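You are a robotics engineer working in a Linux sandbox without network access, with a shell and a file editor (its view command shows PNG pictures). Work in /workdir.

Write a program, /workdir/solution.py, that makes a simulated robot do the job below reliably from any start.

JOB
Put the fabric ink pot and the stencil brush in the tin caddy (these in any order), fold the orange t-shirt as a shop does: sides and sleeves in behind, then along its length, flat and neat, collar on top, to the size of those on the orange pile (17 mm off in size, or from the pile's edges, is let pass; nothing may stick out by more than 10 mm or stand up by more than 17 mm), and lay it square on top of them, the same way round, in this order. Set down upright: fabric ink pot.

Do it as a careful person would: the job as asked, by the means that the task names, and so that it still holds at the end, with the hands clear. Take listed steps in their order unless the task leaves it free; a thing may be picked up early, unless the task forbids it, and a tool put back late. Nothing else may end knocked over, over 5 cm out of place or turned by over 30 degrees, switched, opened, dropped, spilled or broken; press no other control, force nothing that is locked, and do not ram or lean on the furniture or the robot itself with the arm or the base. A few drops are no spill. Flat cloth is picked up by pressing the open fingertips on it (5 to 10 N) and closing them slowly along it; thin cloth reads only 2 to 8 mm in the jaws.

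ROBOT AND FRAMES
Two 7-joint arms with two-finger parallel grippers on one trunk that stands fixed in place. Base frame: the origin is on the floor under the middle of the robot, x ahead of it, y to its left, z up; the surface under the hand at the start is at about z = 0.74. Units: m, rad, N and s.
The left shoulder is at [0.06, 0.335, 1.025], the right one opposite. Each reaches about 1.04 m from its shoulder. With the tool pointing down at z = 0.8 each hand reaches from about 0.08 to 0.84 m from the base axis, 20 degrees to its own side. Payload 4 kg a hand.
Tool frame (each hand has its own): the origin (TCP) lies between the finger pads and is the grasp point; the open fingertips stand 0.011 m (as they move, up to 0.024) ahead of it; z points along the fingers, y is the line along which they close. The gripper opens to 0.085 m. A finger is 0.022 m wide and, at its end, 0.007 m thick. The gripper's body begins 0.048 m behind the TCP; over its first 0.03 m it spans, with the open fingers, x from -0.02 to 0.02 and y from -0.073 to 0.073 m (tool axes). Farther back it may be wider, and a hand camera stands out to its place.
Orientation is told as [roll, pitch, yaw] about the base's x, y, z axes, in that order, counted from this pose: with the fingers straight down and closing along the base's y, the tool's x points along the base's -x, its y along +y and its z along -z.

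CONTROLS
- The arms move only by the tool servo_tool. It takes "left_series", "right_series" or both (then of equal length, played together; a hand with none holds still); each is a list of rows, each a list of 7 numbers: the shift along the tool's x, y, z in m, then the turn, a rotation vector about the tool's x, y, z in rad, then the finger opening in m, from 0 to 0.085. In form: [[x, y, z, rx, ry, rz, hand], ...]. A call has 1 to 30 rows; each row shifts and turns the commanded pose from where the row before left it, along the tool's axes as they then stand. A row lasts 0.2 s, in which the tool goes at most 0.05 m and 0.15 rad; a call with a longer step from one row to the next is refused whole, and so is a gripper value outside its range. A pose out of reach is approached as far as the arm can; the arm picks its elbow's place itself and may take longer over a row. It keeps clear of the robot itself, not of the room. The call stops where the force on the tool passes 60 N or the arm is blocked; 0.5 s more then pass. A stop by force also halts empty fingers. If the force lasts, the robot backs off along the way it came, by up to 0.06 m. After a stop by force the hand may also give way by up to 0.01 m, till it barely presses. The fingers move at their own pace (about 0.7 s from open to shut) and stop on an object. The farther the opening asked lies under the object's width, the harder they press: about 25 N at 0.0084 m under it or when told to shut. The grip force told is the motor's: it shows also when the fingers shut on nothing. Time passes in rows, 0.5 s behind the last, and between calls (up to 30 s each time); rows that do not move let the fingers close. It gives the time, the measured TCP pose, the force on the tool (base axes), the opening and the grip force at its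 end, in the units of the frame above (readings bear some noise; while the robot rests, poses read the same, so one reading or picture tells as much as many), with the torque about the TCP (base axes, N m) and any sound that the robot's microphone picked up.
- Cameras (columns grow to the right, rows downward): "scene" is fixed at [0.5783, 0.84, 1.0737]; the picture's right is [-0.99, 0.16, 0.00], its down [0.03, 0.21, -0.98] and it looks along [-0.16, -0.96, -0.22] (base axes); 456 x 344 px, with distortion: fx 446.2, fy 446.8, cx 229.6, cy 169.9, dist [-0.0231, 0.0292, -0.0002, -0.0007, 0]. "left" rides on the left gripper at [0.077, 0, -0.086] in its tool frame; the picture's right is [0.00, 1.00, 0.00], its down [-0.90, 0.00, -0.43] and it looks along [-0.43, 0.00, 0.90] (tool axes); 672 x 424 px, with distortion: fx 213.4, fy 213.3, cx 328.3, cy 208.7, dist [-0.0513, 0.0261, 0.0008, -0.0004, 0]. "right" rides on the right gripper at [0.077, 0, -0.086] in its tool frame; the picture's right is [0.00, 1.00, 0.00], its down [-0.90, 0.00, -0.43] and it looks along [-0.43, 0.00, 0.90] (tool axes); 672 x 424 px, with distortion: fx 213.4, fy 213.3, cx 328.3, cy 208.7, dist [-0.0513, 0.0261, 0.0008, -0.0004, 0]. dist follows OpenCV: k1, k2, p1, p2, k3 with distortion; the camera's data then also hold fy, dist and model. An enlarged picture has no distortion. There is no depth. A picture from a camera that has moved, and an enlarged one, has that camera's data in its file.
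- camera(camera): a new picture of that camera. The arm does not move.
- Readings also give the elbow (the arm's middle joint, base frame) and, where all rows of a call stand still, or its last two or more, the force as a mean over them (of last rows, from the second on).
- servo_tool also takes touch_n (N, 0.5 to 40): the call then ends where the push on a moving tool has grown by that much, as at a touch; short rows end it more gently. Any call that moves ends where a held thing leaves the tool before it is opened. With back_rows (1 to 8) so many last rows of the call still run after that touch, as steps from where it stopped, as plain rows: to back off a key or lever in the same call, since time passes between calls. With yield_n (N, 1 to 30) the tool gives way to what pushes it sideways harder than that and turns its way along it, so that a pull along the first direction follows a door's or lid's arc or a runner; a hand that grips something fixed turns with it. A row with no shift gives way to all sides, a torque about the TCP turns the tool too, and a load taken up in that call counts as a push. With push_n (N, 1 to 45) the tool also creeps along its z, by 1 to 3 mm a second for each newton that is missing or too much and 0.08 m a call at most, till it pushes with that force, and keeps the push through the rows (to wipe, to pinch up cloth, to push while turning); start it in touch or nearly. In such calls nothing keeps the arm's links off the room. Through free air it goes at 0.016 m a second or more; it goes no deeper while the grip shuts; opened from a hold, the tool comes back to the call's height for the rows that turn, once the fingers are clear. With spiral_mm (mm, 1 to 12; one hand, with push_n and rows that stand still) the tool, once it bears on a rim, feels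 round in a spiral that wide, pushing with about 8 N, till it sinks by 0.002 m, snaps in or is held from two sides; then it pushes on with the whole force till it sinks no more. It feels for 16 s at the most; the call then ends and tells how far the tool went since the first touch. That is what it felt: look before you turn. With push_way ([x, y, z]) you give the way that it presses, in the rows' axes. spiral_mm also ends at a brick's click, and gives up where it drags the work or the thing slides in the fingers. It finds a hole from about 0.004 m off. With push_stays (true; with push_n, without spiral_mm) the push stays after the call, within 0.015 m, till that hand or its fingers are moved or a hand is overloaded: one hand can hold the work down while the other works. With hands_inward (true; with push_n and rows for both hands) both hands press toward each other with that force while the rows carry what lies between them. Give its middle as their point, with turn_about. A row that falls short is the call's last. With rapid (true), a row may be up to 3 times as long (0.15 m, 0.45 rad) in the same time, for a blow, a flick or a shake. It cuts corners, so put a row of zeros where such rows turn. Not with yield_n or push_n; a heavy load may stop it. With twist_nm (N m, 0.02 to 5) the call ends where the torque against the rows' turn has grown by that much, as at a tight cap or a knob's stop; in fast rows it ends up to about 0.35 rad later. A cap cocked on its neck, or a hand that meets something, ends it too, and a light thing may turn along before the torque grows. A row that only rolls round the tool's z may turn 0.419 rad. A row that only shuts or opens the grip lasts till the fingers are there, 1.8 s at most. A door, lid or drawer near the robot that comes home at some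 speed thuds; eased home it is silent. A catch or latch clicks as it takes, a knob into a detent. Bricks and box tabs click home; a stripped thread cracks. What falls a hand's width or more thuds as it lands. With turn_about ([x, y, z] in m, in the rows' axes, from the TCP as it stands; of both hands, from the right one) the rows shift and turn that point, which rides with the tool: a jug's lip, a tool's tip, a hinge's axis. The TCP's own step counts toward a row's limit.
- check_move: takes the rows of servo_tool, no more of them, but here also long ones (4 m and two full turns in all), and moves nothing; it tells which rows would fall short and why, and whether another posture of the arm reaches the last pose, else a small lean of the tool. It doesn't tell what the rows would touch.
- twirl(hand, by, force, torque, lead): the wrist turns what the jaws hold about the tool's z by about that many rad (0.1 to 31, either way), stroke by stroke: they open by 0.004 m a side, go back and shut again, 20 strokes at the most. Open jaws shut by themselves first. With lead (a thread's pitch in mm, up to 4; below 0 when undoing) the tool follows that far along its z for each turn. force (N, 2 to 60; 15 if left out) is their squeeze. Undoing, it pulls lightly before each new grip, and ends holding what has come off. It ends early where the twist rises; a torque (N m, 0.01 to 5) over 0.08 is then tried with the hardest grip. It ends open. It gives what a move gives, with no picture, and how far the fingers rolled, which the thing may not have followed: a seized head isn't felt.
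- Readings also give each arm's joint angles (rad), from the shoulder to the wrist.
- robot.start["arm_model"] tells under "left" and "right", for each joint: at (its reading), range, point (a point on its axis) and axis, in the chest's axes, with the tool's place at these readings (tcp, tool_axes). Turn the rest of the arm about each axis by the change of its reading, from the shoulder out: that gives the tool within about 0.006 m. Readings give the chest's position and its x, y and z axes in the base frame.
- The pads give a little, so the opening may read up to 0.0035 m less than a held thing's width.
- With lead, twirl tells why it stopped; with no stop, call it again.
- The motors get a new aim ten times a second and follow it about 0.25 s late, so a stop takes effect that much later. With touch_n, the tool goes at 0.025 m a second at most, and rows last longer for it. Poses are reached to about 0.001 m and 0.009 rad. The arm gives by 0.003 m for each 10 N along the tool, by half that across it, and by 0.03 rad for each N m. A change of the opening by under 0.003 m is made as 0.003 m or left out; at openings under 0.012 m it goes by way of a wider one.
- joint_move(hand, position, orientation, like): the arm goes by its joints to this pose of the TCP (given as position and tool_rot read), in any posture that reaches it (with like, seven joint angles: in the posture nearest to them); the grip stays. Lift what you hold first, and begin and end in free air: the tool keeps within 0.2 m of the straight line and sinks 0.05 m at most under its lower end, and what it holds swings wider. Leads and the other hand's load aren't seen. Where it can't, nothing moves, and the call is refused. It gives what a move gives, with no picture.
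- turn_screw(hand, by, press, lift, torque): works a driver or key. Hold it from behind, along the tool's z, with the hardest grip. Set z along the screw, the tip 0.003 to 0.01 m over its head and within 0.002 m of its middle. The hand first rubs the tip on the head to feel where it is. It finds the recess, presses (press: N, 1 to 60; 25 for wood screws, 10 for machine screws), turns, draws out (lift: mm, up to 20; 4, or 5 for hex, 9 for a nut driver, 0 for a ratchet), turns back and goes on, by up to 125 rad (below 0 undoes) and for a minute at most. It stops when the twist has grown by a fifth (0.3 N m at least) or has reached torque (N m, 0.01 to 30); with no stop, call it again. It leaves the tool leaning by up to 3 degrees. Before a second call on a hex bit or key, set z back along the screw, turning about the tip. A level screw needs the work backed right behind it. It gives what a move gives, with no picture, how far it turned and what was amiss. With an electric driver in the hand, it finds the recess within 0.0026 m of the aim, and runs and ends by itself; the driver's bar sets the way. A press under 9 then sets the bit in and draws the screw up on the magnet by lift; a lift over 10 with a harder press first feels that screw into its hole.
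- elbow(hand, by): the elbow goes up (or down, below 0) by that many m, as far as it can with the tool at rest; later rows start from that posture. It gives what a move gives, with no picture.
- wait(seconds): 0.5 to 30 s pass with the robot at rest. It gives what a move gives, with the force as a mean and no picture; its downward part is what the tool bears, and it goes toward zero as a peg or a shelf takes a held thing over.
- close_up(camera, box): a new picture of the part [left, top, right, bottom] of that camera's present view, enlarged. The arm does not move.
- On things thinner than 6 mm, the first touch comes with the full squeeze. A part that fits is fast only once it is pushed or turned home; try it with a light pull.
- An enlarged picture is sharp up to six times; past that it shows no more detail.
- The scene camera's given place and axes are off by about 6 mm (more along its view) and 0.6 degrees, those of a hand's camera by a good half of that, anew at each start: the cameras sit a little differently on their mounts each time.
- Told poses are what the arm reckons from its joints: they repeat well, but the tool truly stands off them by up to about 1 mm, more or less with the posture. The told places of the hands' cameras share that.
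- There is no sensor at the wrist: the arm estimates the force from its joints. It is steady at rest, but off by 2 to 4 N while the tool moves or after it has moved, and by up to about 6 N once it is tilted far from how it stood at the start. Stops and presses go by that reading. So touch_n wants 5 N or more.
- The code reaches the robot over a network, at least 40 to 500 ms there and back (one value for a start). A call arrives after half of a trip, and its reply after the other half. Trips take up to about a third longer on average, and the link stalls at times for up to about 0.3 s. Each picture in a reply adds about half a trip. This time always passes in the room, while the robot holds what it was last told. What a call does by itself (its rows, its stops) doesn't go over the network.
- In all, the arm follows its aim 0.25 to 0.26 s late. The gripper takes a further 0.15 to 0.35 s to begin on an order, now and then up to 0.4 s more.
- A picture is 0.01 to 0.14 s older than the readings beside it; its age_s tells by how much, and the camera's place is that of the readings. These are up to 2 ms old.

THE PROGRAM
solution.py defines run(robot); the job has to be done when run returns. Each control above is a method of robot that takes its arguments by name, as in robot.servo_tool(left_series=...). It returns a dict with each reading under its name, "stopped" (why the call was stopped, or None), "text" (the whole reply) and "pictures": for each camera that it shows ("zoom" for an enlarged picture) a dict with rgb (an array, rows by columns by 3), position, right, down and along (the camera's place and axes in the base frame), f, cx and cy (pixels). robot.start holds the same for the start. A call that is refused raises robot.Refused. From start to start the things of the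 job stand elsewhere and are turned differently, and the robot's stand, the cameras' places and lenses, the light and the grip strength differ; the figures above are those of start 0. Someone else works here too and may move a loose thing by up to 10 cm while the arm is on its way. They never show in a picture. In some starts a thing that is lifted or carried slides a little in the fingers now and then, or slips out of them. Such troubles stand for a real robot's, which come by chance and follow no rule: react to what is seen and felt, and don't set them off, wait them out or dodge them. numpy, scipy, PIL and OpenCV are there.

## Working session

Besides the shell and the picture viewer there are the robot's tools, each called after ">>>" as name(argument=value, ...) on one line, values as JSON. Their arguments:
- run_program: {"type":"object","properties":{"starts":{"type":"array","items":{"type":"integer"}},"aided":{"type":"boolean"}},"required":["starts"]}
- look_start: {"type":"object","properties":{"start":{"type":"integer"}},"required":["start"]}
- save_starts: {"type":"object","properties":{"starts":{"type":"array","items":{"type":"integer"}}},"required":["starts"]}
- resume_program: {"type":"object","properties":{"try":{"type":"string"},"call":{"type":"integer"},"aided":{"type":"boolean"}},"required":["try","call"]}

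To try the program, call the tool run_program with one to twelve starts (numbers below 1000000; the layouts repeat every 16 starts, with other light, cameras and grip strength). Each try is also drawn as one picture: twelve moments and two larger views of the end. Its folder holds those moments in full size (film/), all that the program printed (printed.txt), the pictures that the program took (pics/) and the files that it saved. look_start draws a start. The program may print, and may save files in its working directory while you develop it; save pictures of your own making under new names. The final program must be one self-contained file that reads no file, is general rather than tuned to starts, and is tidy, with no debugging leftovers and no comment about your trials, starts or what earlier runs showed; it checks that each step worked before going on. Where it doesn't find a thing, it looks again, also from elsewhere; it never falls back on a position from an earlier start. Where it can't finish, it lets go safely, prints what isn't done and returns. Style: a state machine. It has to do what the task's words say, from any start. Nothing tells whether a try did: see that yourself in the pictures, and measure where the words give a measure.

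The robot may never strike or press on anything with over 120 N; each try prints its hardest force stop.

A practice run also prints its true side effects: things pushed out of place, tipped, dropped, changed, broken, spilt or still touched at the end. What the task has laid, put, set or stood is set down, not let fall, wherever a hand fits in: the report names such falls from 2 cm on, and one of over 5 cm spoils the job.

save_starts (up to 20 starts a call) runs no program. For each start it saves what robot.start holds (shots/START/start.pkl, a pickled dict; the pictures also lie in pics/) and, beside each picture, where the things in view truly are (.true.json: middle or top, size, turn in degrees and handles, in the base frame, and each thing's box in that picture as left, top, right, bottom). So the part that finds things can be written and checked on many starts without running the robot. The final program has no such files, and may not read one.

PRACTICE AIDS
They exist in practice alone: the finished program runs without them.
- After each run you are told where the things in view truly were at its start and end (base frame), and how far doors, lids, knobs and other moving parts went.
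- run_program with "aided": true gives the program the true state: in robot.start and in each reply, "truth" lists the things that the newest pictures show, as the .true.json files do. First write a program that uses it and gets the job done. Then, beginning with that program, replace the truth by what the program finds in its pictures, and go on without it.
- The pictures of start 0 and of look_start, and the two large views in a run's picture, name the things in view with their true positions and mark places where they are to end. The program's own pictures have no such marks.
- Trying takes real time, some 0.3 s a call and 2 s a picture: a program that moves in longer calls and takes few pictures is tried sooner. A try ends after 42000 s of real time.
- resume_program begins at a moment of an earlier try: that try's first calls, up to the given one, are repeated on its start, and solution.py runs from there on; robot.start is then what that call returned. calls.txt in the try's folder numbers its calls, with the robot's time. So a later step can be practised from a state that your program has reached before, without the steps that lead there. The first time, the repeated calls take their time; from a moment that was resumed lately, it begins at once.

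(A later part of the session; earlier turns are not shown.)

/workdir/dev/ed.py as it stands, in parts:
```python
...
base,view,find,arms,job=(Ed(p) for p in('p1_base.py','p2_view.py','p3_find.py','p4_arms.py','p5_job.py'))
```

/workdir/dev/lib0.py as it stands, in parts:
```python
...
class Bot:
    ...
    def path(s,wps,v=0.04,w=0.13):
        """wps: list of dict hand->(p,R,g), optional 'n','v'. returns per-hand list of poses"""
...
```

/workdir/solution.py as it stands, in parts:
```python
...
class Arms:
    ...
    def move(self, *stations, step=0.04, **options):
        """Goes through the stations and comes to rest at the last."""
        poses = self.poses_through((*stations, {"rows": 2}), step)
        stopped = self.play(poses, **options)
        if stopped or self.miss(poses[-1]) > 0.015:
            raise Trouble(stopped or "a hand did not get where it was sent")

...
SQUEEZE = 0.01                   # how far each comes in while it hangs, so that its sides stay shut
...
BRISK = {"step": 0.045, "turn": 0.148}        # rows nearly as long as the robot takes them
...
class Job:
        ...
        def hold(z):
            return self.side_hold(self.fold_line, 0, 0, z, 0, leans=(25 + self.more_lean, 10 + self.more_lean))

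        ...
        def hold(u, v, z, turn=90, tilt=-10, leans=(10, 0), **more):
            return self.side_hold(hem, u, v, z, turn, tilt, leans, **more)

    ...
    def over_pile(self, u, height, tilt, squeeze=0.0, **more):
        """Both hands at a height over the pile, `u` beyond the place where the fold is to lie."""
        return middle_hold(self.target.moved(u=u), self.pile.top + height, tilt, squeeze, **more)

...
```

```bash
cd /workdir && cat solution.py | sed -n 420,800p
```

```text
    frame: Frame
    upright: bool
    floor: float = TABLE_Z

    def point(self, along=0.0):
        if self.upright:
            return self.frame.point(z=self.floor + self.kind.height / 2 + along)
        return self.frame.point(u=along, z=self.floor + self.kind.radius)

    def surface(self):
        """Points all over the coloured part."""
        angles = np.linspace(0, 2 * np.pi, 20, endpoint=False)[:, None]
        first = heading(self.frame.yaw) if self.upright else UP
        circle = np.cos(angles) * first + np.sin(angles) * heading(self.frame.yaw + 90)
        return np.vstack([self.point(along) + radius * circle for along, radius in self.kind.profile])


def agreement(thing, view, least_in_view=0.6):
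    """Overlap (0 to 1) of the thing's coloured part with that colour in the picture."""
    hull = cv2.convexHull(view.project(thing.surface()).astype(np.float32))[:, 0]
    border = 0.2 * np.sqrt(area(hull)) + 2
    low = np.maximum(hull.min(0) - border, 0).astype(int)
    high = np.minimum(hull.max(0) + border + 1, view.clear.shape[::-1]).astype(int)
    if (high - low).min() < 4:
        return 0.0
    size, scale = high - low, 4
    fine = np.zeros(size[::-1] * scale, np.uint8)
    cv2.fillConvexPoly(fine, np.round(((hull - low + 0.5) * scale - 0.5) * 16).astype(np.int32), 255, shift=4)
    window = np.s_[low[1]:high[1], low[0]:high[0]]
    model = cv2.resize(fine, tuple(map(int, size)), interpolation=cv2.INTER_AREA) / 255 * view.clear[window]
    if model.sum() < least_in_view * area(hull) + 1:
        return 0.0
    masks = (view.masks[colour][window] for colour in thing.kind.colours)
    return max(np.minimum(model, seen).sum() / np.maximum(model, seen).sum() for seen in masks)


def mean_agreement(thing, views):
    """The agreement in the two views that show the thing best."""
    return np.mean(sorted(agreement(thing, view) for view in views)[-2:])


def guesses(kind, view):
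    """For each patch of the right colour and about the right size, the poses that could show so."""
    mask = cv2.morphologyEx(view.masks[kind.core].astype(np.uint8), cv2.MORPH_OPEN, np.ones((3, 3), np.uint8))
    _, _, stats, centres = cv2.connectedComponentsWithStats(mask)
    along = np.mean([ring[0] for ring in kind.profile])
    for size, centre in zip(stats[1:, cv2.CC_STAT_AREA], centres[1:]):
        for upright, yaw in [(True, 0)] + [(False, yaw) for yaw in range(0, 360, 20)]:
            offset = Thing(kind, Frame(0, 0, yaw), upright).point(along)
            x, y, _ = view.ground([centre], offset[2])[0] - offset
            thing = Thing(kind, Frame(x, y, yaw), upright)
            if not 0.25 < size / (area(cv2.convexHull(view.project(thing.surface()).astype(np.float32))) + 1) < 4:
                break
            yield thing


def settle(thing, views):
    """The pose near this one that agrees best with the views."""
    def posed(x):
        turn = 0 if thing.upright else 3 * x[2]
        return replace(thing, frame=thing.frame.moved(x[0] / 1000, x[1] / 1000, turn))

    fit = minimize(lambda x: -mean_agreement(posed(x), views), np.zeros(3), method="Nelder-Mead",
                   options={"initial_simplex": np.vstack([np.zeros(3), 3 * np.eye(3)]), "xatol": 0.2, "fatol": 0.002})
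    return -fit.fun, posed(fit.x)


def find_thing(kind, views, near, reach, upright=None):
    """The pot or brush within `reach` of a point, as all these views show it; None if they don't."""
    found = [thing for view in views for thing in guesses(kind, view)
             if np.linalg.norm(thing.point()[:2] - near[:2]) < reach and upright in (None, thing.upright)]
    found.sort(key=lambda thing: -mean_agreement(thing, views))
    best = [thing for thing in found if thing.upright][:2] + [thing for thing in found if not thing.upright][:4]
    score, thing = max((settle(thing, views) for thing in best), key=lambda fit: fit[0], default=(0, None))
    return thing if score > 0.55 else None


def sag_of(thing, view):
    """How much lower than this the hand's own camera sees a thing that the hand holds."""
    poses = [replace(thing, frame=thing.frame.moved(u=ahead), floor=thing.floor - sag)
             for sag in np.arange(-0.004, 0.031, 0.002) for ahead in np.arange(-0.009, 0.01, 0.0015)]
    return thing.floor - max(poses, key=lambda pose: agreement(pose, view, 0.2)).floor


# ---------------------------------------------------------------- the arms

class Aim(NamedTuple):
    """Where a hand is to go; what is None stays as it is."""
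    position: np.ndarray = None
    axes: np.ndarray = None
    opening: float = None


def tips_at(point, axes, opening=None):
    """The aim that brings the fingertips to a point; a leaning finger's lower corner to its level."""
    corner = FINGER_HALF_WIDTH * abs(axes[2, 0])
    return Aim(point + corner * UP - TIP_AHEAD * axes[:, 2], axes, opening)


def camera_over(point, height, turn=0.0, lean=5.5):
    """The aim that centres the part of a hand's picture that is clear of the fingers on a point.

    With the usual lean the camera then stands right over the point; with more it stands back.
    """
    axes = hand_axes(turn, lean)
    back = height * (np.tan(np.radians(19.5 + lean)) - np.tan(np.radians(30.5 - lean))) / 2
    camera = np.array([point[0], point[1], TABLE_Z + height]) - back * heading(turn)
    return Aim(camera - axes @ CAMERA_IN_TOOL, axes, OPEN)


def jaws(opening, hands=HANDS, rows=1):
    return {**{hand: Aim(opening=opening) for hand in hands}, "rows": rows}


class Arms:
    """Moves the hands through stations: dicts of an Aim for each hand, and maybe "step" or "rows"."""

    def __init__(self, robot):
        self.robot = robot
        self.readings = dict(robot.start)
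        self.asked = {hand: min(OPEN, robot.start[hand + "_grip_width"]) for hand in HANDS}
        self.mounts = {hand: np.zeros(6) for hand in HANDS}
        self.casts = {}

    def call(self, control, **arguments):
        try:
            reply = getattr(self.robot, control)(**arguments)
        except self.robot.Refused as refusal:
            raise Trouble(f"{control} was refused: {refusal}") from refusal
        self.readings.update(reply)
        return reply

    def aim(self, hand):
        """The hand as it stands."""
        axes = Rotation.from_euler("xyz", self.readings[hand + "_tool_rot"]).as_matrix() @ FINGERS_DOWN
        return Aim(np.array(self.readings[hand + "_position"], float), axes, self.asked[hand])

    def width(self, hand):
        return self.readings[hand + "_grip_width"]

    def holds(self, hand):
        return self.width(hand) > self.asked[hand] + 0.002

    def look(self, hand):
        picture = self.call("camera", camera=hand)["pictures"][hand]
        cast = self.casts.setdefault(hand, colour_cast(picture))
        return View(hand, picture, self.width(hand), self.mounts[hand], cast)

    def poses_through(self, stations, step):
        """For each row, the aims of the hands that the stations name."""
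        now = {hand: self.aim(hand) for hand in HANDS if any(hand in station for station in stations)}
        poses = []
        for station in stations:
            goal = {hand: Aim(*(old if new is None else new for old, new in zip(aim, station.get(hand, Aim()))))
                    for hand, aim in now.items()}
            turns = {hand: Rotation.from_matrix(now[hand].axes.T @ goal[hand].axes).as_rotvec() for hand in now}
            needs = [np.linalg.norm(goal[hand].position - now[hand].position) / station.get("step", step) for hand in now]
            needs += [np.linalg.norm(turn) / station.get("turn", 0.13) for turn in turns.values()]
            count = max(station.get("rows", 1), int(np.ceil(max(needs) - 1e-6)))
            for share in np.arange(1, count + 1) / count:
                poses.append({hand: Aim(aim.position + share * (goal[hand].position - aim.position),
                                        aim.axes @ Rotation.from_rotvec(share * turns[hand]).as_matrix(),
                                        aim.opening + share * (goal[hand].opening - aim.opening))
                              for hand, aim in now.items()})
            now = goal
        return poses

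    def play(self, poses, **options):
        """Sends the poses as rows. Returns why the robot stopped, or None."""
        last = {hand: self.aim(hand) for hand in poses[0]}
        for first in range(0, len(poses), 30):
            series = {hand + "_series": [] for hand in last}
            for pose in poses[first:first + 30]:
                for hand, aim in pose.items():
                    shift = last[hand].axes.T @ (aim.position - last[hand].position)
                    turn = Rotation.from_matrix(last[hand].axes.T @ aim.axes).as_rotvec()
                    self.asked[hand] = float(np.clip(aim.opening, 0.0, OPEN))
                    series[hand + "_series"].append([*shift.tolist(), *turn.tolist(), self.asked[hand]])
                    last[hand] = aim
            stopped = self.call("servo_tool", **series, **options)["stopped"]
            if stopped:
                return stopped
        return None

    def miss(self, pose):
        return max(np.linalg.norm(self.aim(hand).position - aim.position) for hand, aim in pose.items())

    def move(self, *stations, step=0.04, **options):
        """Goes through the stations and comes to rest at the last."""
        poses = self.poses_through((*stations, {"rows": 2}), step)
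        stopped = self.play(poses, **options)
        if stopped or self.miss(poses[-1]) > 0.015:
            raise Trouble(stopped or "a hand did not get where it was sent")

    def feel(self, station, force):
        """Goes slowly toward a station until a hand touches something. Returns the way that is left."""
        poses = self.poses_through([station], 0.005)
        self.play(poses, touch_n=force)
        return self.miss(poses[-1])

    def press(self, *stations, force):
        """Works the jaws while the hands press. Cloth that gives way in them ends the call; they then go on."""
        stopped = self.play(self.poses_through(stations, 0.04), push_n=force)
        if stopped and "left the tool" in stopped:
            stopped = self.play(self.poses_through([{**stations[-1], "rows": 3}], 0.04), push_n=force)
        if stopped:
            raise Trouble(stopped)

    def forward(self, hand, angles):
        """The TCP, the tool's axes and a point on each joint, at these joint angles."""
        model = self.robot.start["arm_model"][hand]
        axes, shift, joints = np.eye(3), np.array(self.robot.start["chest position"], float), []
        for angle, at, point, axis in zip(angles, model["at"], np.array(model["point"]), np.array(model["axis"])):
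            joints.append(axes @ point + shift)
            turn = cv2.Rodrigues(axis * (angle - at))[0]
            shift, axes = shift + axes @ (point - turn @ point), axes @ turn
        return axes @ model["tcp"] + shift, axes @ np.array(model["tool_axes"]).T, np.array(joints)

    def shoulder(self, hand):
        return self.forward(hand, self.readings[hand + "_joint angles"])[2][1]

    def reaches(self, hand, aim):
        """Whether the wrist can stand where this aim needs it with the elbow still bent."""
        tcp, _, joints = self.forward(hand, self.readings[hand + "_joint angles"])
        shoulder, elbow, wrist = joints[[1, 3, 5]]
        needed = aim.position - np.linalg.norm(tcp - wrist) * aim.axes[:, 2]
        return np.linalg.norm(needed - shoulder) < np.linalg.norm(elbow - shoulder) + np.linalg.norm(wrist - elbow) - 0.03

    def swing(self, hand, aim, elbow_out=0.0):
        """Goes to an aim by the joints, in the elbow-up posture, swivelled outward by `elbow_out`."""
        if self.miss({hand: aim}) < 0.002:
            return
        swivel = np.radians(elbow_out if hand == "left" else -elbow_out)

        def error(angles):
            tcp, axes, joints = self.forward(hand, angles)
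            reach = (joints[5] - joints[1]) / np.linalg.norm(joints[5] - joints[1])
            side = np.cross(UP, reach) / np.linalg.norm(np.cross(UP, reach))
            elbow = joints[3] - joints[1]
            return np.r_[tcp - aim.position, 0.3 * cv2.Rodrigues(axes.T @ aim.axes)[0].ravel(),
                         0.1 * (np.arctan2(elbow @ side, elbow @ np.cross(reach, side)) - swivel)]

        limits = [-3, -2.1, -3, 0.05, -3, 0.02, -6], [3, 2.1, 3, 2.5, 3, 2.0, 6]
        like = wrap(least_squares(error, [0, 0.7, 0, 1.4, 0, 1.0, 0], bounds=limits, max_nfev=60).x, 2 * np.pi)
        orientation = Rotation.from_matrix(aim.axes @ FINGERS_DOWN).as_euler("xyz")
        stopped = self.call("joint_move", hand=hand, position=aim.position.tolist(),
                            orientation=orientation.tolist(), like=like.tolist())["stopped"]
        if stopped or self.miss({hand: aim}) > 0.015:
            raise Trouble(stopped or "a hand did not get where it was sent")


# ---------------------------------------------------------------- the job

OUTLOOKS = (                     # where the two cameras look to take in the whole table
    {"left": (0.655, 0.22), "right": (0.655, -0.17)},
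    {"left": (0.62, 0.32), "right": (0.70, -0.1)},
    {"left": (0.70, 0.14), "right": (0.62, -0.26)},
)
RESTS = {"left": Aim(np.array([0.53, 0.48, TABLE_Z + 0.3]), hand_axes(), OPEN),
         "right": Aim(np.array([0.6, -0.37, TABLE_Z + 0.38]), hand_axes(), OPEN)}

TRIES_PER_THING = 8
LOW_CARRY = 0.02                 # how high things are carried over the table
HIGH_CARRY = 0.051               # and over the caddy's rim
PILE_NAP = 0.006                 # a folded shirt bears this much above the level of its print
PILE_EDGE_DROP = 0.01            # and its rounded edges lie this much lower than it bears

SIDE_PINCH = 0.04                # jaw opening that gathers the shirt's front and back
SIDE_PINCH_READS = 0.0033        # what the jaws read at least when they have both
MIDDLE_PINCH = 0.068             # the same for these and the folded-in sides under them
MIDDLE_PINCH_READS = 0.0048
WIDER = (0.0, 0.006, 0.012)      # added to these openings, try by try
CLOSING = 0.008                  # by how much the jaws close in a row; faster, the lower layers stay behind
HEM_INSET = 0.025                # from the hem to the one pinch of a side fold
COLLAR_INSET = 0.04              # from the collar's tips to the other
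BEND_TAKES = 0.025               # of the shirt's length, where it is folded across
FIRST_FOLD = (0.005, -0.008)     # beyond half the pile's width, at the hem and at the collar
STRIP = (0.008, -0.016)          # the same for the whole width: the shoulders roll out while it hangs
SPREAD = {"left": 0.049, "right": -0.05}      # where the hands take the strip, from its middle line
SQUEEZE = 0.01                   # how far each comes in while it hangs, so that its sides stay shut
TOE_IN = (260, -400)             # by how much their leans change with that, in degrees a metre
RUN_UP = 0.455                   # from the pile's middle to that of the strip, sideways
BRISK = {"step": 0.045, "turn": 0.148}        # rows nearly as long as the robot takes them
LET_PASS = 0.017                 # off the pile's size or its edges
PILE_RIM = 0.004                 # the pile's rounded edges lie this much beyond what is seen of them


class Grip(NamedTuple):
    """How a hand takes a pot or brush; it leans about the line along which its jaws close."""
    hand: str
    turn: float
    lean: float

    def aim(self, thing, back=0.0, lift=0.0, opening=None):
        axes = hand_axes(self.turn, self.lean)
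        point = thing.point(thing.kind.hold)
        if not thing.upright:
            point = tips_at(np.r_[point[:2], TABLE_Z + 0.003], axes).position
        return {self.hand: Aim(point + lift * UP - back * axes[:, 2], axes, opening)}

    def carried(self, thing, place):
        """The grip and the thing, once the thing is at a frame's place and the hand turned as the frame."""
        frame = replace(place, yaw=thing.frame.yaw + place.yaw - self.turn)
        return self._replace(turn=place.yaw), replace(thing, frame=frame)


def side_hold(frame, half, u, v, z, turn, tilt=0.0, leans=(0.0, 0.0), opening=None, **more):
    """Both hands on a line along the shirt, `half` from its middle, the left at the collar's end."""
    yaw = frame.yaw + turn
    centre, along = frame.point(u, v, TABLE_Z + z), half * heading(yaw)
    return {"left": tips_at(centre + along, hand_axes(yaw, leans[0], tilt, flipped=True), opening),
            "right": tips_at(centre - along, hand_axes(yaw, leans[1], tilt), opening), **more}


def middle_hold(frame, z, tilt=0.0, squeeze=0.0, upright=0.0, leans=None, opening=None, **more):
    """Both hands on a line across the shirt (the frame's v), each nearer to the other by `squeeze`.

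    Both lean to the left, the left one more, to clear each other and what stands right of the pile;
    `upright` takes as much off both leans.
    """
    places = {hand: frame.point(v=v - squeeze * np.sign(v), z=z) for hand, v in SPREAD.items()}
    leans = leans or np.array([43, 9]) - upright + squeeze * np.array(TOE_IN)
    return {**{hand: tips_at(places[hand], hand_axes(frame.yaw - 90, lean, tilt), opening)
               for hand, lean in zip(HANDS, leans)}, **more}


class Job:
    """Each state is a method that does one step, checks it and returns the next state."""

    def __init__(self, robot):
        self.arms = Arms(robot)
        self.to_fetch = [POT, BRUSH]
        self.to_do = ["fold the t-shirt", "lay it square on the pile"]
        self.tries = self.more_lean = 0
        self.shirt_at = self.shirt = self.pile = self.caddy = None
        self.thing = self.grip = self.floor = self.sag = None
        self.laid_at = self.fold_line = self.crease = self.target = None

    def run(self):
        state = self.survey
        while state:
            try:
                state = state()
            except Trouble as trouble:
                state = self.recover(state, trouble)
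        left = [f"put the {kind.name} in the caddy" for kind in self.to_fetch] + self.to_do
        print("Not done: " + "; ".join(left) + "." if left else "The job is done.")

    def recover(self, state, trouble):
        """Lets go safely. A pot or brush is then looked for anew; other trouble ends the job."""
        print(f"{state.__name__}: {trouble}")
        try:
            self.let_go()
        except Trouble as further:
            print(f"let_go: {further}")
            return None
        return self.locate if self.pile and self.to_fetch and self.tries < TRIES_PER_THING else None

    def let_go(self):
        """Lowers what is held until it is borne, opens, and lifts the hands that are low."""
        arms = self.arms
        arms.call("wait", seconds=1.0)
        holding = [hand for hand in HANDS if arms.holds(hand)]
        if holding:
            drop = min(arms.aim(hand).position[2] for hand in holding) - TABLE_Z - TIP_AHEAD
            arms.feel({hand: Aim(arms.aim(hand).position - drop * UP) for hand in holding}, force=7)
        low = [hand for hand in HANDS if arms.aim(hand).position[2] < TABLE_Z + 0.14]
        if low or holding:
            self.open_and_withdraw(set(low + holding))

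    def open_and_withdraw(self, hands):
        arms = self.arms
        arms.move({hand: Aim(opening=min(OPEN, max(arms.asked[hand], arms.width(hand) + 0.012))) for hand in hands})
        arms.move({hand: Aim(arms.aim(hand).position - 0.11 * arms.aim(hand).axes[:, 2]) for hand in hands}, step=0.025)

    # -- looking

    def outlook(self, places):
        for hand in sorted(HANDS, key=lambda hand: self.arms.aim(hand).position[2]):
            self.arms.swing(hand, camera_over(places[hand], 0.53, lean=12))
        return [self.arms.look(hand) for hand in HANDS]
```

```bash
cd /workdir && cat solution.py | sed -n 800,1200p
```

```text
        return [self.arms.look(hand) for hand in HANDS]

    def cloth_from_above(self, point, z=CLOTH_Z, **camera):
        """The outline of the cloth at a point; if it is not all seen, it is looked at from elsewhere."""
        for shift in (0.0, 0.025, -0.025):
            self.arms.move({"right": camera_over(point[:2] + [shift, -abs(shift)], **camera)})
            outline = self.arms.look("right").cloth_at(point, z)
            if outline is not None:
                return outline
        raise Trouble("the cloth is not wholly in view")

    def measure_pile(self, point, top):
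        self.pile = measure_stack(self.cloth_from_above(point, top - PILE_EDGE_DROP, height=0.38), 0.0, top)

    def survey(self):
        """Finds the shirt, the pile and the caddy, and trues the cameras on the shirt."""
        arms = self.arms
        for places in OUTLOOKS:
            views = self.outlook(places)
            patches = [convex(outline) for outline, _ in views[1].cloth_outlines(CLOTH_Z) if area(outline) > 0.015]
            self.caddy = find_caddy(views[1], Frame(*places["right"]), 0.35)
            if len(patches) >= 2 and self.caddy:
                break
        else:
            raise Trouble("the t-shirt, the pile and the caddy are not all found")
        self.shirt_at, pile_at = ((patch.min(0) + patch.max(0)) / 2 for patch in patches[:2])

        arms.swing("left", RESTS["left"])
        arms.move({"right": camera_over(self.shirt_at - [0.1, 0.05], 0.34, turn=-80)})
        views.append(arms.look("right"))
        arms.move(*({"right": camera_over(self.shirt_at - [0.08, 0], 0.34, turn)} for turn in (0, 90)))
        views.append(arms.look("right"))
        arms.mounts, disagreement = fit_mounts(views, patches[0])
        if disagreement > 0.0015:
            raise Trouble("the cameras' pictures do not agree")

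        arms.swing("right", camera_over(pile_at + [0, 0.16], 0.38))
        aside = arms.look("right")
        arms.move({"right": camera_over(pile_at, 0.38)})
        self.measure_pile(pile_at, height_of_cloth(arms.look("right"), aside, patches[1]) + PILE_NAP)
        return self.locate

    # -- the pot and the brush

    def in_caddy(self, thing):
        return self.caddy.distance(thing.point()) < -CADDY_WALL - 0.008 and (thing.upright or thing.kind is not POT)

    def locate(self):
        kind = self.to_fetch[0]
        self.tries += 1
        for places in OUTLOOKS:
            self.thing = find_thing(kind, self.outlook(places), self.shirt_at, 0.55)
            if self.thing:
                return self.next_thing if self.in_caddy(self.thing) else self.approach
        raise Trouble(f"the {kind.name} is not found")

    def choose_grip(self):
        """The right hand, which reaches the caddy, if it reaches the thing too; else the left."""
        thing = self.thing
        if thing.kind is POT and not thing.upright:
            raise Trouble("the pot lies on its side")
        for hand in reversed(HANDS):
            facing = azimuth(thing.point() - self.arms.shoulder(hand))
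            if not thing.upright:
                choices = [(wrap(thing.frame.yaw - facing, 180) + facing, 15)]
            elif self.pile.distance(thing.point()) < 0.1:
                choices = [(self.pile.frame.yaw + 90, 15)]
            else:
                choices = [(facing, lean) for lean in (15, 30, 40)]
            for grip in (Grip(hand, *choice) for choice in choices):
                if all(self.arms.reaches(hand, grip.aim(thing, back, lift)[hand]) for back, lift in ((0.14, 0), (0, 0.03))):
                    return grip
        raise Trouble(f"the {thing.kind.name} is out of reach")

    def approach(self):
        """Comes near in two steps and looks at each, as the thing may have been moved."""
        arms, kind = self.arms, self.thing.kind
        for _ in range(4):
            self.grip = self.choose_grip()
            idle = next(hand for hand in HANDS if hand != self.grip.hand)
            arms.swing(idle, RESTS[idle], elbow_out=-5)
            arms.swing(self.grip.hand, self.grip.aim(self.thing, 0.14)[self.grip.hand], -20 if idle == "left" else 0)
            for back in (0.12, 0.06):
                arms.move(self.grip.aim(self.thing, back, opening=2 * kind.radius + 0.027))
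                seen = find_thing(kind, [arms.look(self.grip.hand)], self.thing.point(), 0.13, self.thing.upright)
                if seen is None:
                    raise Trouble(f"the {kind.name} is not where it was")
                shift = np.linalg.norm(seen.point(kind.hold) - self.thing.point(kind.hold))
                turn = 0.0 if seen.upright else wrap(seen.frame.yaw - self.thing.frame.yaw, 180)
                self.thing, self.grip = seen, self.grip._replace(turn=self.grip.turn + turn)
                if shift > 0.02 or abs(turn) > 20:
                    break
            else:
                return self.take
            arms.move({self.grip.hand: Aim(arms.aim(self.grip.hand).position + (0.14 - back) * UP)})
        raise Trouble(f"the {kind.name} does not stay in one place")

    def take(self):
        arms, hand, kind = self.arms, self.grip.hand, self.thing.kind
        arms.move(self.grip.aim(self.thing, back=0.055))
        if arms.feel(self.grip.aim(self.thing), force=10) > 0.008:
            raise Trouble(f"something is in the way at the {kind.name}")
        arms.move(self.grip.aim(self.thing), jaws(2 * kind.radius - 0.012, [hand], rows=3))
        if abs(arms.width(hand) - 2 * kind.radius) > 0.007:
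            raise Trouble(f"the jaws have not closed on the {kind.name}")
        self.sag = 0.0
        return self.carry_to_caddy if hand == "right" else self.carry_across

    def carry(self, place, *lifts):
        """Takes the thing straight to a place, low unless the pile or the caddy is in the way."""
        way = np.linspace(self.thing.point(), place.point(), 20)
        room = min(panel.distance(point) for panel in (self.pile, self.caddy) for point in way)
        lift = LOW_CARRY if room > self.thing.kind.radius + 0.008 else HIGH_CARRY
        start = self.grip.aim(self.thing, lift=lift + self.sag)
        self.grip, self.thing = self.grip.carried(self.thing, place)
        self.arms.move(start, *(self.grip.aim(self.thing, lift=height + self.sag) for height in (lift, *lifts)), step=0.03)
        if not self.arms.holds(self.grip.hand):
            raise Trouble(f"the {self.thing.kind.name} has slipped from the hand")

    def carry_across(self):
        """Brings the thing to the bare table beside the pile, where the right hand reaches it."""
        self.carry(self.pile.frame.moved(-0.02, self.pile.width / 2 + 0.049, turn=-25))
        self.floor = TABLE_Z
        return self.set_down

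    def carry_to_caddy(self):
        """Looks at the caddy and the held thing from beside it; what has slid far is set down and taken anew."""
        beside = self.pile.frame.local(self.caddy.frame.point())[0] - 0.055, self.pile.width / 2 + 0.06
        self.carry(self.pile.frame.moved(*beside), HIGH_CARRY)
        view = self.arms.look("right")
        self.caddy = find_caddy(view, self.caddy.frame, 0.11) or self.caddy
        if self.thing.upright:
            held = replace(self.thing, frame=replace(self.thing.frame, yaw=self.grip.turn), floor=TABLE_Z + HIGH_CARRY)
            self.sag = max(0.0, sag_of(held, view) - 0.004)
            if self.sag > 0.011:
                return self.carry_across
        if self.thing.kind is POT:
            place = self.caddy.frame.moved(0.018, -0.034)
        elif self.thing.upright:
            place = self.caddy.frame.moved(0.022, 0.036)
        else:
            place = self.caddy.frame.moved(0.0, 0.031, turn=38)
        self.carry(place)
        self.floor = CADDY_FLOOR_Z
        return self.set_down

    def set_down(self):
        """Lowers the thing until it is borne and lets go of it; not if it is borne too high up."""
        below = self.grip.aim(self.thing, lift=self.floor - TABLE_Z - 0.005)
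        if all(self.arms.feel(below, force) > 0.018 + self.sag for force in (6, 9)):
            if self.floor == TABLE_Z:
                raise Trouble("something is in the way on the table")
            return self.carry_across
        self.open_and_withdraw([self.grip.hand])
        return self.check_caddy if self.floor > TABLE_Z else self.locate

    def check_caddy(self):
        self.arms.move({"right": camera_over(self.caddy.frame.point(), 0.3)})
        view = self.arms.look("right")
        seen = find_thing(self.thing.kind, [view], self.thing.point(), 0.04, self.thing.upright)
        return self.next_thing if seen and self.in_caddy(seen) else self.locate

    def next_thing(self):
        self.to_fetch.pop(0)
        self.tries = 0
        return self.locate if self.to_fetch else self.pinch_first_side

    # -- the shirt

    def pinch(self, hold, height, opening, reads, force):
        """Presses the open fingertips on the cloth and shuts them, again where they catch too little.

        `hold` gives the station of both hands for a height over the table.
        """
        arms, hands = self.arms, HANDS
        for wider in WIDER:
            def only(z, **more):
                return {**{hand: hold(z)[hand]._replace(opening=opening + wider) for hand in hands}, **more}

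            arms.move(only(height + 0.04), only(height, step=0.02))
            arms.press(jaws(opening + wider, hands, rows=2), jaws(0.0, hands, rows=round(opening / CLOSING)), force=force)
            hands = [hand for hand in hands if arms.width(hand) < reads]
            if not hands or wider == WIDER[-1]:
                break
            arms.press(jaws(opening + wider, hands, rows=4), force=force)      # smooths out what was gathered
        if any(arms.width(hand) < 0.75 * reads for hand in hands):
            raise Trouble("the fingers do not catch all the layers of the cloth")

    def check_held(self):
        if not all(self.arms.holds(hand) for hand in HANDS):
            raise Trouble("the cloth has slipped from a hand")

    def side_hold(self, frame, *station, **more):
        return side_hold(frame, (self.shirt.length - HEM_INSET - COLLAR_INSET) / 2, *station, **more)

    def slant(self, offsets):
        """The angle of a line with these offsets at the hem and at the collar."""
        return np.degrees((offsets[1] - offsets[0]) / self.shirt.length)

    def pinch_first_side(self):
        """Pinches the line of the left fold at the hem and at the shoulder."""
        arms = self.arms
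        arms.swing("left", RESTS["left"])
        point, camera = self.shirt_at - [0, 0.06], {"height": 0.55, "lean": 15}
        arms.swing("right", camera_over(point, **camera))
        self.shirt = measure_shirt(self.cloth_from_above(point, **camera))
        if self.shirt is None or abs(wrap(self.shirt.frame.yaw - self.pile.frame.yaw)) > 30:
            raise Trouble("the t-shirt does not lie open with its collar away from the robot")
        self.fold_line = self.shirt.frame.moved((HEM_INSET - COLLAR_INSET) / 2, self.pile.width / 2 + np.mean(FIRST_FOLD),
                                                self.slant(FIRST_FOLD))

        def hold(z):
            return self.side_hold(self.fold_line, 0, 0, z, 0, leans=(25 + self.more_lean, 10 + self.more_lean))

        while self.more_lean < 10 and not arms.reaches("left", hold(0.11)["left"]):
            self.more_lean += 5
        arms.swing("right", RESTS["right"])
        arms.swing("left", hold(0.11)["left"], elbow_out=30)
        arms.swing("right", hold(0.11)["right"], elbow_out=5)
        self.pinch(hold, 0.007, SIDE_PINCH, SIDE_PINCH_READS, force=8)
        return self.fold_first_side

    def fold_first_side(self):
        """Hangs the shirt from that line, turns it crosswise and lays it face up on its folded-in side."""
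        hem = self.shirt.foot
        aside = self.pile.frame.y + RUN_UP - hem.y

        def hold(u, v, z, turn=90, tilt=-10, leans=(10, 0), **more):
            return self.side_hold(hem, u, v, z, turn, tilt, leans, **more)

        rising = [hold(u, v + share * aside, z, turn, tilt, np.add(leans, self.more_lean)) for u, v, share, z, turn, tilt, leans in (
            (0.205, 0.036, 0.05, 0.14, 12, 0, (25, 10)), (0.195, 0.022, 0.15, 0.2, 28, -6, (22, 10)),
            (0.185, 0.008, 0.3, 0.26, 45, -12, (20, 10)), (0.185, 0.005, 0.5, 0.31, 60, -21, (18, 8)),
            (0.185, 0.003, 0.75, 0.36, 75, -30, (15, 5)))]
        self.arms.move(*rising, hold(0.265, aside, 0.375, tilt=-40), hold(0.42, aside, 0.35, tilt=-42), step=0.03)
        self.check_held()
        self.arms.move(*(hold(u, aside, z, tilt=tilt) for u, z, tilt in (
            (0.4, 0.335, -42), (0.26, 0.16, -36), (0.19, 0.1, -30), (0.11, 0.08, -23), (0.05, 0.05, -16), (0.02, 0.017, -10))), step=0.028)
        self.arms.move(jaws(0.022), hold(0.01, aside, 0.07, step=0.02), hold(0.08, aside + 0.04, 0.2, tilt=0),
                       {"left": hold(0.08, aside + 0.17, 0.26, tilt=0, opening=OPEN)["left"]})
        self.laid_at = hem.moved(0.105, aside, turn=90)
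        return self.pinch_second_side

    def pinch_second_side(self):
        """Pinches the line that lies the pile's width beyond the first fold."""
        outline = self.cloth_from_above(self.laid_at.point(v=-0.06), height=0.47, lean=12)
        offset, slope = side_line(outline, self.laid_at, 1, (-0.18, 0.16))
        edge = self.laid_at.moved(v=offset, turn=np.degrees(slope))
        u, v = edge.local(outline).T
        hem = np.median(u[(u < -0.1) & (v < -0.02) & (v > -self.pile.width)])
        if not (abs(slope) < 0.1 and v.max() < 0.02 and abs(u.max() - hem - self.shirt.length) < 0.03):
            raise Trouble("the first side is not folded in neatly")
        self.fold_line = edge.moved(hem + (self.shirt.length + HEM_INSET - COLLAR_INSET) / 2,
                                    0.001 - self.pile.width - np.mean(STRIP), -self.slant(STRIP))

        def hold(z):
            return self.side_hold(self.fold_line, 0, 0, z, 0)

        self.arms.move({"right": hold(0.2)["right"]}, hold(0.12))
        self.pinch(hold, 0.007, SIDE_PINCH, SIDE_PINCH_READS, force=8)
        return self.fold_second_side

    def fold_second_side(self):
        """Lifts that line until the side hangs free, and lays it back with the side drawn under."""
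        def hold(v, z, tilt=0, u=0, **more):
            return self.side_hold(self.fold_line, u, v, z, 0, tilt, **more)

        self.arms.move(hold(0.05, 0.11), hold(0.13, 0.16), hold(0.18, 0.165), hold(0.165, 0.15),
                       hold(0.04, 0.045, 10), hold(0.005, 0.017, 12), step=0.023)
        self.check_held()
        self.arms.move(jaws(0.022), hold(-0.005, 0.07, 12, step=0.02), hold(0.09, 0.2, u=0.04),
                       {"left": hold(0.11, 0.26, u=0.17, opening=OPEN)["left"]})
        self.laid_at = self.fold_line.moved(v=self.pile.width / 2)
        return self.check_pile

    def check_pile(self):
        """Looks at the pile again before the shirt goes onto it, as it may have been moved."""
        self.arms.swing("right", camera_over(self.pile.frame.point(), 0.38))
        self.measure_pile(self.pile.frame.point(), self.pile.top)
        return self.pinch_middle

    def pinch_middle(self):
        """Pinches all the layers of the strip on the line where it is to be folded across."""
        arms = self.arms
        strip = measure_strip(self.cloth_from_above(self.laid_at.point(), CLOTH_Z + 0.005, height=0.34), self.laid_at.yaw)
        if not (abs(strip.width - self.pile.width - np.mean(STRIP)) < 0.02 and abs(strip.length - self.shirt.length) < 0.03):
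            raise Trouble("the sides are not folded in neatly")
        self.crease = strip.foot.moved(u=self.shirt.length - self.pile.length - BEND_TAKES)

        def hold(z):
            return middle_hold(self.crease, TABLE_Z + z, upright=7)

        left = arms.aim("left")
        arms.move({"left": Aim(axes=about("z", 90) @ left.axes), "right": Aim(self.crease.point(-0.18, -0.06, TABLE_Z + 0.22))})
        for hand, aside, elbow_out in (("left", 0.07, 25), ("right", -0.18, 15)):
            aim = hold(0.14)[hand]
            arms.swing(hand, aim._replace(position=aim.position + aside * heading(self.crease.yaw)), elbow_out)
        arms.move(jaws(MIDDLE_PINCH, rows=4), hold(0.11))
        self.pinch(hold, 0.011, MIDDLE_PINCH, MIDDLE_PINCH_READS, force=10)
        return self.draw_onto_pile

    def draw_onto_pile(self):
        """Lifts the fold until the halves lie back to back, and draws them up over the pile's left edge."""
        crease, pile = self.crease, self.pile.frame
        way = ((crease.moved(-0.02), 0.066, 0), (crease.moved(-0.08), 0.11, 0), (crease.moved(-0.14, -0.003, 4), 0.12, 0),
               (pile.moved(0.022, 0.19, 102), 0.12, -5), (pile.moved(0.04, 0.11, 94), 0.125, -12),
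               (pile.moved(0.04, 0.04, 84), 0.14, -18), (pile.moved(0.035, 0.0, 80), 0.155, -20),
               (pile.moved(0.03, -0.024, 78), 0.168, -21))
        self.arms.move(*(middle_hold(frame, TABLE_Z + z, tilt, upright=7 - index) for index, (frame, z, tilt) in enumerate(way)),
                       step=0.028)
        self.check_held()
        self.target = pile.moved(u=0.0165 - self.pile.length / 2, turn=0.5)
        return self.turn_onto_pile

    def over_pile(self, u, height, tilt, squeeze=0.0, **more):
        """Both hands at a height over the pile, `u` beyond the place where the fold is to lie."""
        return middle_hold(self.target.moved(u=u), self.pile.top + height, tilt, squeeze, **more)

    def turn_onto_pile(self):
        """Lifts the shirt just clear, turns its collar end away from the robot and lays it down.

        All is done in one go, as the sides creep open while the shirt hangs.
        """
        turning = [middle_hold(self.pile.frame.moved(*place), self.pile.top + height, tilt, squeeze, **BRISK)
                   for *place, height, tilt, squeeze in ((0.045, 0.002, 62, 0.21, -10, 0.6 * SQUEEZE),
                                                         (0.085, 0.008, 30, 0.222, 10, SQUEEZE))]
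        self.arms.move(*turning, self.over_pile(0.2, 0.218, 26, SQUEEZE, **BRISK), self.over_pile(0.155, 0.163, 24, 0.8 * SQUEEZE),
                       self.over_pile(0.025, 0.043, 17, 0.1 * SQUEEZE), self.over_pile(0.0, 0.02, 15), step=0.028)
        self.check_held()
        return self.release

    def release(self):
        """Lets go, and pats down the fold where it was pinched."""
        def pat(height, **more):
            return self.over_pile(0.008, height, 10, -0.023, leans=(42, 20), opening=0.02, **more)

        self.arms.move(jaws(0.03), self.over_pile(-0.023, 0.073, 15, step=0.02), pat(0.073), pat(0.023, step=0.02))
        self.arms.press(jaws(0.02, rows=2), force=10)
        self.arms.move(pat(0.08))
        self.to_do.remove("fold the t-shirt")
        return self.inspect

    def inspect(self):
        """With the hands clear, measures the folded shirt against the pile under it."""
        self.arms.move({"left": tips_at(self.pile.frame.point(-0.04, 0.45, TABLE_Z + 0.22), hand_axes(-90, 25), OPEN),
                        "right": camera_over(self.pile.frame.point(), 0.36, turn=-90)})
        outline = self.cloth_from_above(self.pile.frame.point(), self.pile.top + 0.012, height=0.41)
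        beyond = max(self.pile.distance(point) for point in convex(outline))
        wider = np.ptp(self.pile.frame.local(outline)[:, 1]) - self.pile.width
        if max(beyond, wider) > LET_PASS + PILE_RIM:
            raise Trouble("the t-shirt stands out over the pile")
        self.to_do.remove("lay it square on the pile")
        return None


def run(robot):
    Job(robot).run()
```

```bash
cd /workdir && awk 'length>130 {print NR": "length": "$0}' solution.py; cat dev/ed.py; cat build.sh
```

```text
1030: 133:         rising = [hold(u, v + share * aside, z, turn, tilt, np.add(leans, self.more_lean)) for u, v, share, z, turn, tilt, leans in (
1037: 139:             (0.4, 0.335, -42), (0.26, 0.16, -36), (0.19, 0.1, -30), (0.11, 0.08, -23), (0.05, 0.05, -16), (0.02, 0.017, -10))), step=0.028)
1126: 131:         self.arms.move(*turning, self.over_pile(0.2, 0.218, 26, SQUEEZE, **BRISK), self.over_pile(0.155, 0.163, 24, 0.8 * SQUEEZE),
class Ed:
    def __init__(s,p): s.p='/workdir/src/'+p; s.s=open(s.p).read()
    def __call__(s,a,b):
        assert s.s.count(a)==1,(a,s.s.count(a)); s.s=s.s.replace(a,b); open(s.p,'w').write(s.s); return s
base,view,find,arms,job=(Ed(p) for p in('p1_base.py','p2_view.py','p3_find.py','p4_arms.py','p5_job.py'))
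#!/bin/sh
# build.sh [dev]: solution.py from src/ (with the logging hook if "dev")
cd /workdir; cat src/p1_base.py src/p2_view.py src/p3_find.py src/p4_arms.py src/p5_job.py > tmp/final.py
if [ "$1" = dev ]; then cat tmp/final.py dev/hook.py $2 > solution.py; else cp tmp/final.py solution.py; fi
```

```bash
cd /workdir && python3 - <<'E'
import sys
sys.path.insert(0,'dev')
from ed import *
job('''        rising = [hold(u, v + share * aside, z, turn, tilt, np.add(leans, self.more_lean)) for u, v, share, z, turn, tilt, leans in (
            (0.205, 0.036, 0.05, 0.14, 12, 0, (25, 10)), (0.195, 0.022, 0.15, 0.2, 28, -6, (22, 10)),
            (0.185, 0.008, 0.3, 0.26, 45, -12, (20, 10)), (0.185, 0.005, 0.5, 0.31, 60, -21, (18, 8)),
            (0.185, 0.003, 0.75, 0.36, 75, -30, (15, 5)))]
''','''        way_up = ((0.205, 0.036, 0.05, 0.14, 12, 0, (25, 10)), (0.195, 0.022, 0.15, 0.2, 28, -6, (22, 10)),
                  (0.185, 0.008, 0.3, 0.26, 45, -12, (20, 10)), (0.185, 0.005, 0.5, 0.31, 60, -21, (18, 8)),
                  (0.185, 0.003, 0.75, 0.36, 75, -30, (15, 5)))
        way_down = ((0.4, 0.335, -42), (0.26, 0.16, -36), (0.19, 0.1, -30), (0.11, 0.08, -23), (0.05, 0.05, -16),
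                    (0.02, 0.017, -10))
        rising = [hold(u, v + share * aside, z, turn, tilt, np.add(leans, self.more_lean))
                  for u, v, share, z, turn, tilt, leans in way_up]
''')
job('''        self.arms.move(*(hold(u, aside, z, tilt=tilt) for u, z, tilt in (
            (0.4, 0.335, -42), (0.26, 0.16, -36), (0.19, 0.1, -30), (0.11, 0.08, -23), (0.05, 0.05, -16), (0.02, 0.017, -10))), step=0.028)
''','''        self.arms.move(*(hold(u, aside, z, tilt=tilt) for u, z, tilt in way_down), step=0.028)
''')
job('''        self.arms.move(*turning, self.over_pile(0.2, 0.218, 26, SQUEEZE, **BRISK), self.over_pile(0.155, 0.163, 24, 0.8 * SQUEEZE),
                       self.over_pile(0.025, 0.043, 17, 0.1 * SQUEEZE), self.over_pile(0.0, 0.02, 15), step=0.028)
''','''        self.arms.move(*turning, self.over_pile(0.2, 0.218, 26, SQUEEZE, **BRISK),
                       self.over_pile(0.155, 0.163, 24, 0.8 * SQUEEZE), self.over_pile(0.025, 0.043, 17, 0.1 * SQUEEZE),
                       self.over_pile(0.0, 0.02, 15), step=0.028)
''')
E
./build.sh && awk 'length>130 {print NR": "length}' solution.py; python3 -m pyflakes solution.py; python3 dev/offline.py 0 5 2>&1 | tail -8; md5sum solution.py; cp -r src tmp/src_040
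```

```text
  turn_onto_pile t=219 grip=0.019 rq6=0.124 | l [ 0.4  1.2 -1.   1.6  1.9  0.4 -0.7] r [ 0.1  0.4  0.2  2.3  0.2  0.1 -1.7]
  release        t=222 rq6=0.124 | l [ 0.3  1.1 -1.   1.5  1.5  0.3 -0.4] r [ 0.4  0.5  0.4  2.2  0.5  0.3 -2. ]
layout 0 t=231 ['r90/15', 'r51/15']
  pinch_first_si t=135 arm=0.158 | l [ 0.3  1.2 -0.5  0.6  0.8  1.1  2.5] r [ 0.8  0.6 -0.1  1.6  0.3  0.8 -1.1]
  draw_onto_pile t=211 arm=0.141 | l [ 1.   1.2 -0.7  0.8  1.4  0.9 -1.7] r [-0.1  0.6 -0.2  1.4  0.6  1.1 -0.5]
  turn_onto_pile t=217 arm=0.152 grip=0.019 rq6=0.122 | l [ 0.6  1.2 -0.9  1.4  1.6  0.3 -0.5] r [-0.2  0.4  0.1  2.3  0.1  0.1 -1.4]
  release        t=220 rq6=0.122 | l [ 0.5  1.2 -1.   1.4  1.4  0.4 -0.3] r [ 0.2  0.5  0.4  2.2  0.4  0.3 -1.8]
layout 5 t=230 ['r90/15', 'r47/15']
d4c36c38a4d61642141d54f7380357af  solution.py
python3.13: No module named pyflakes
```

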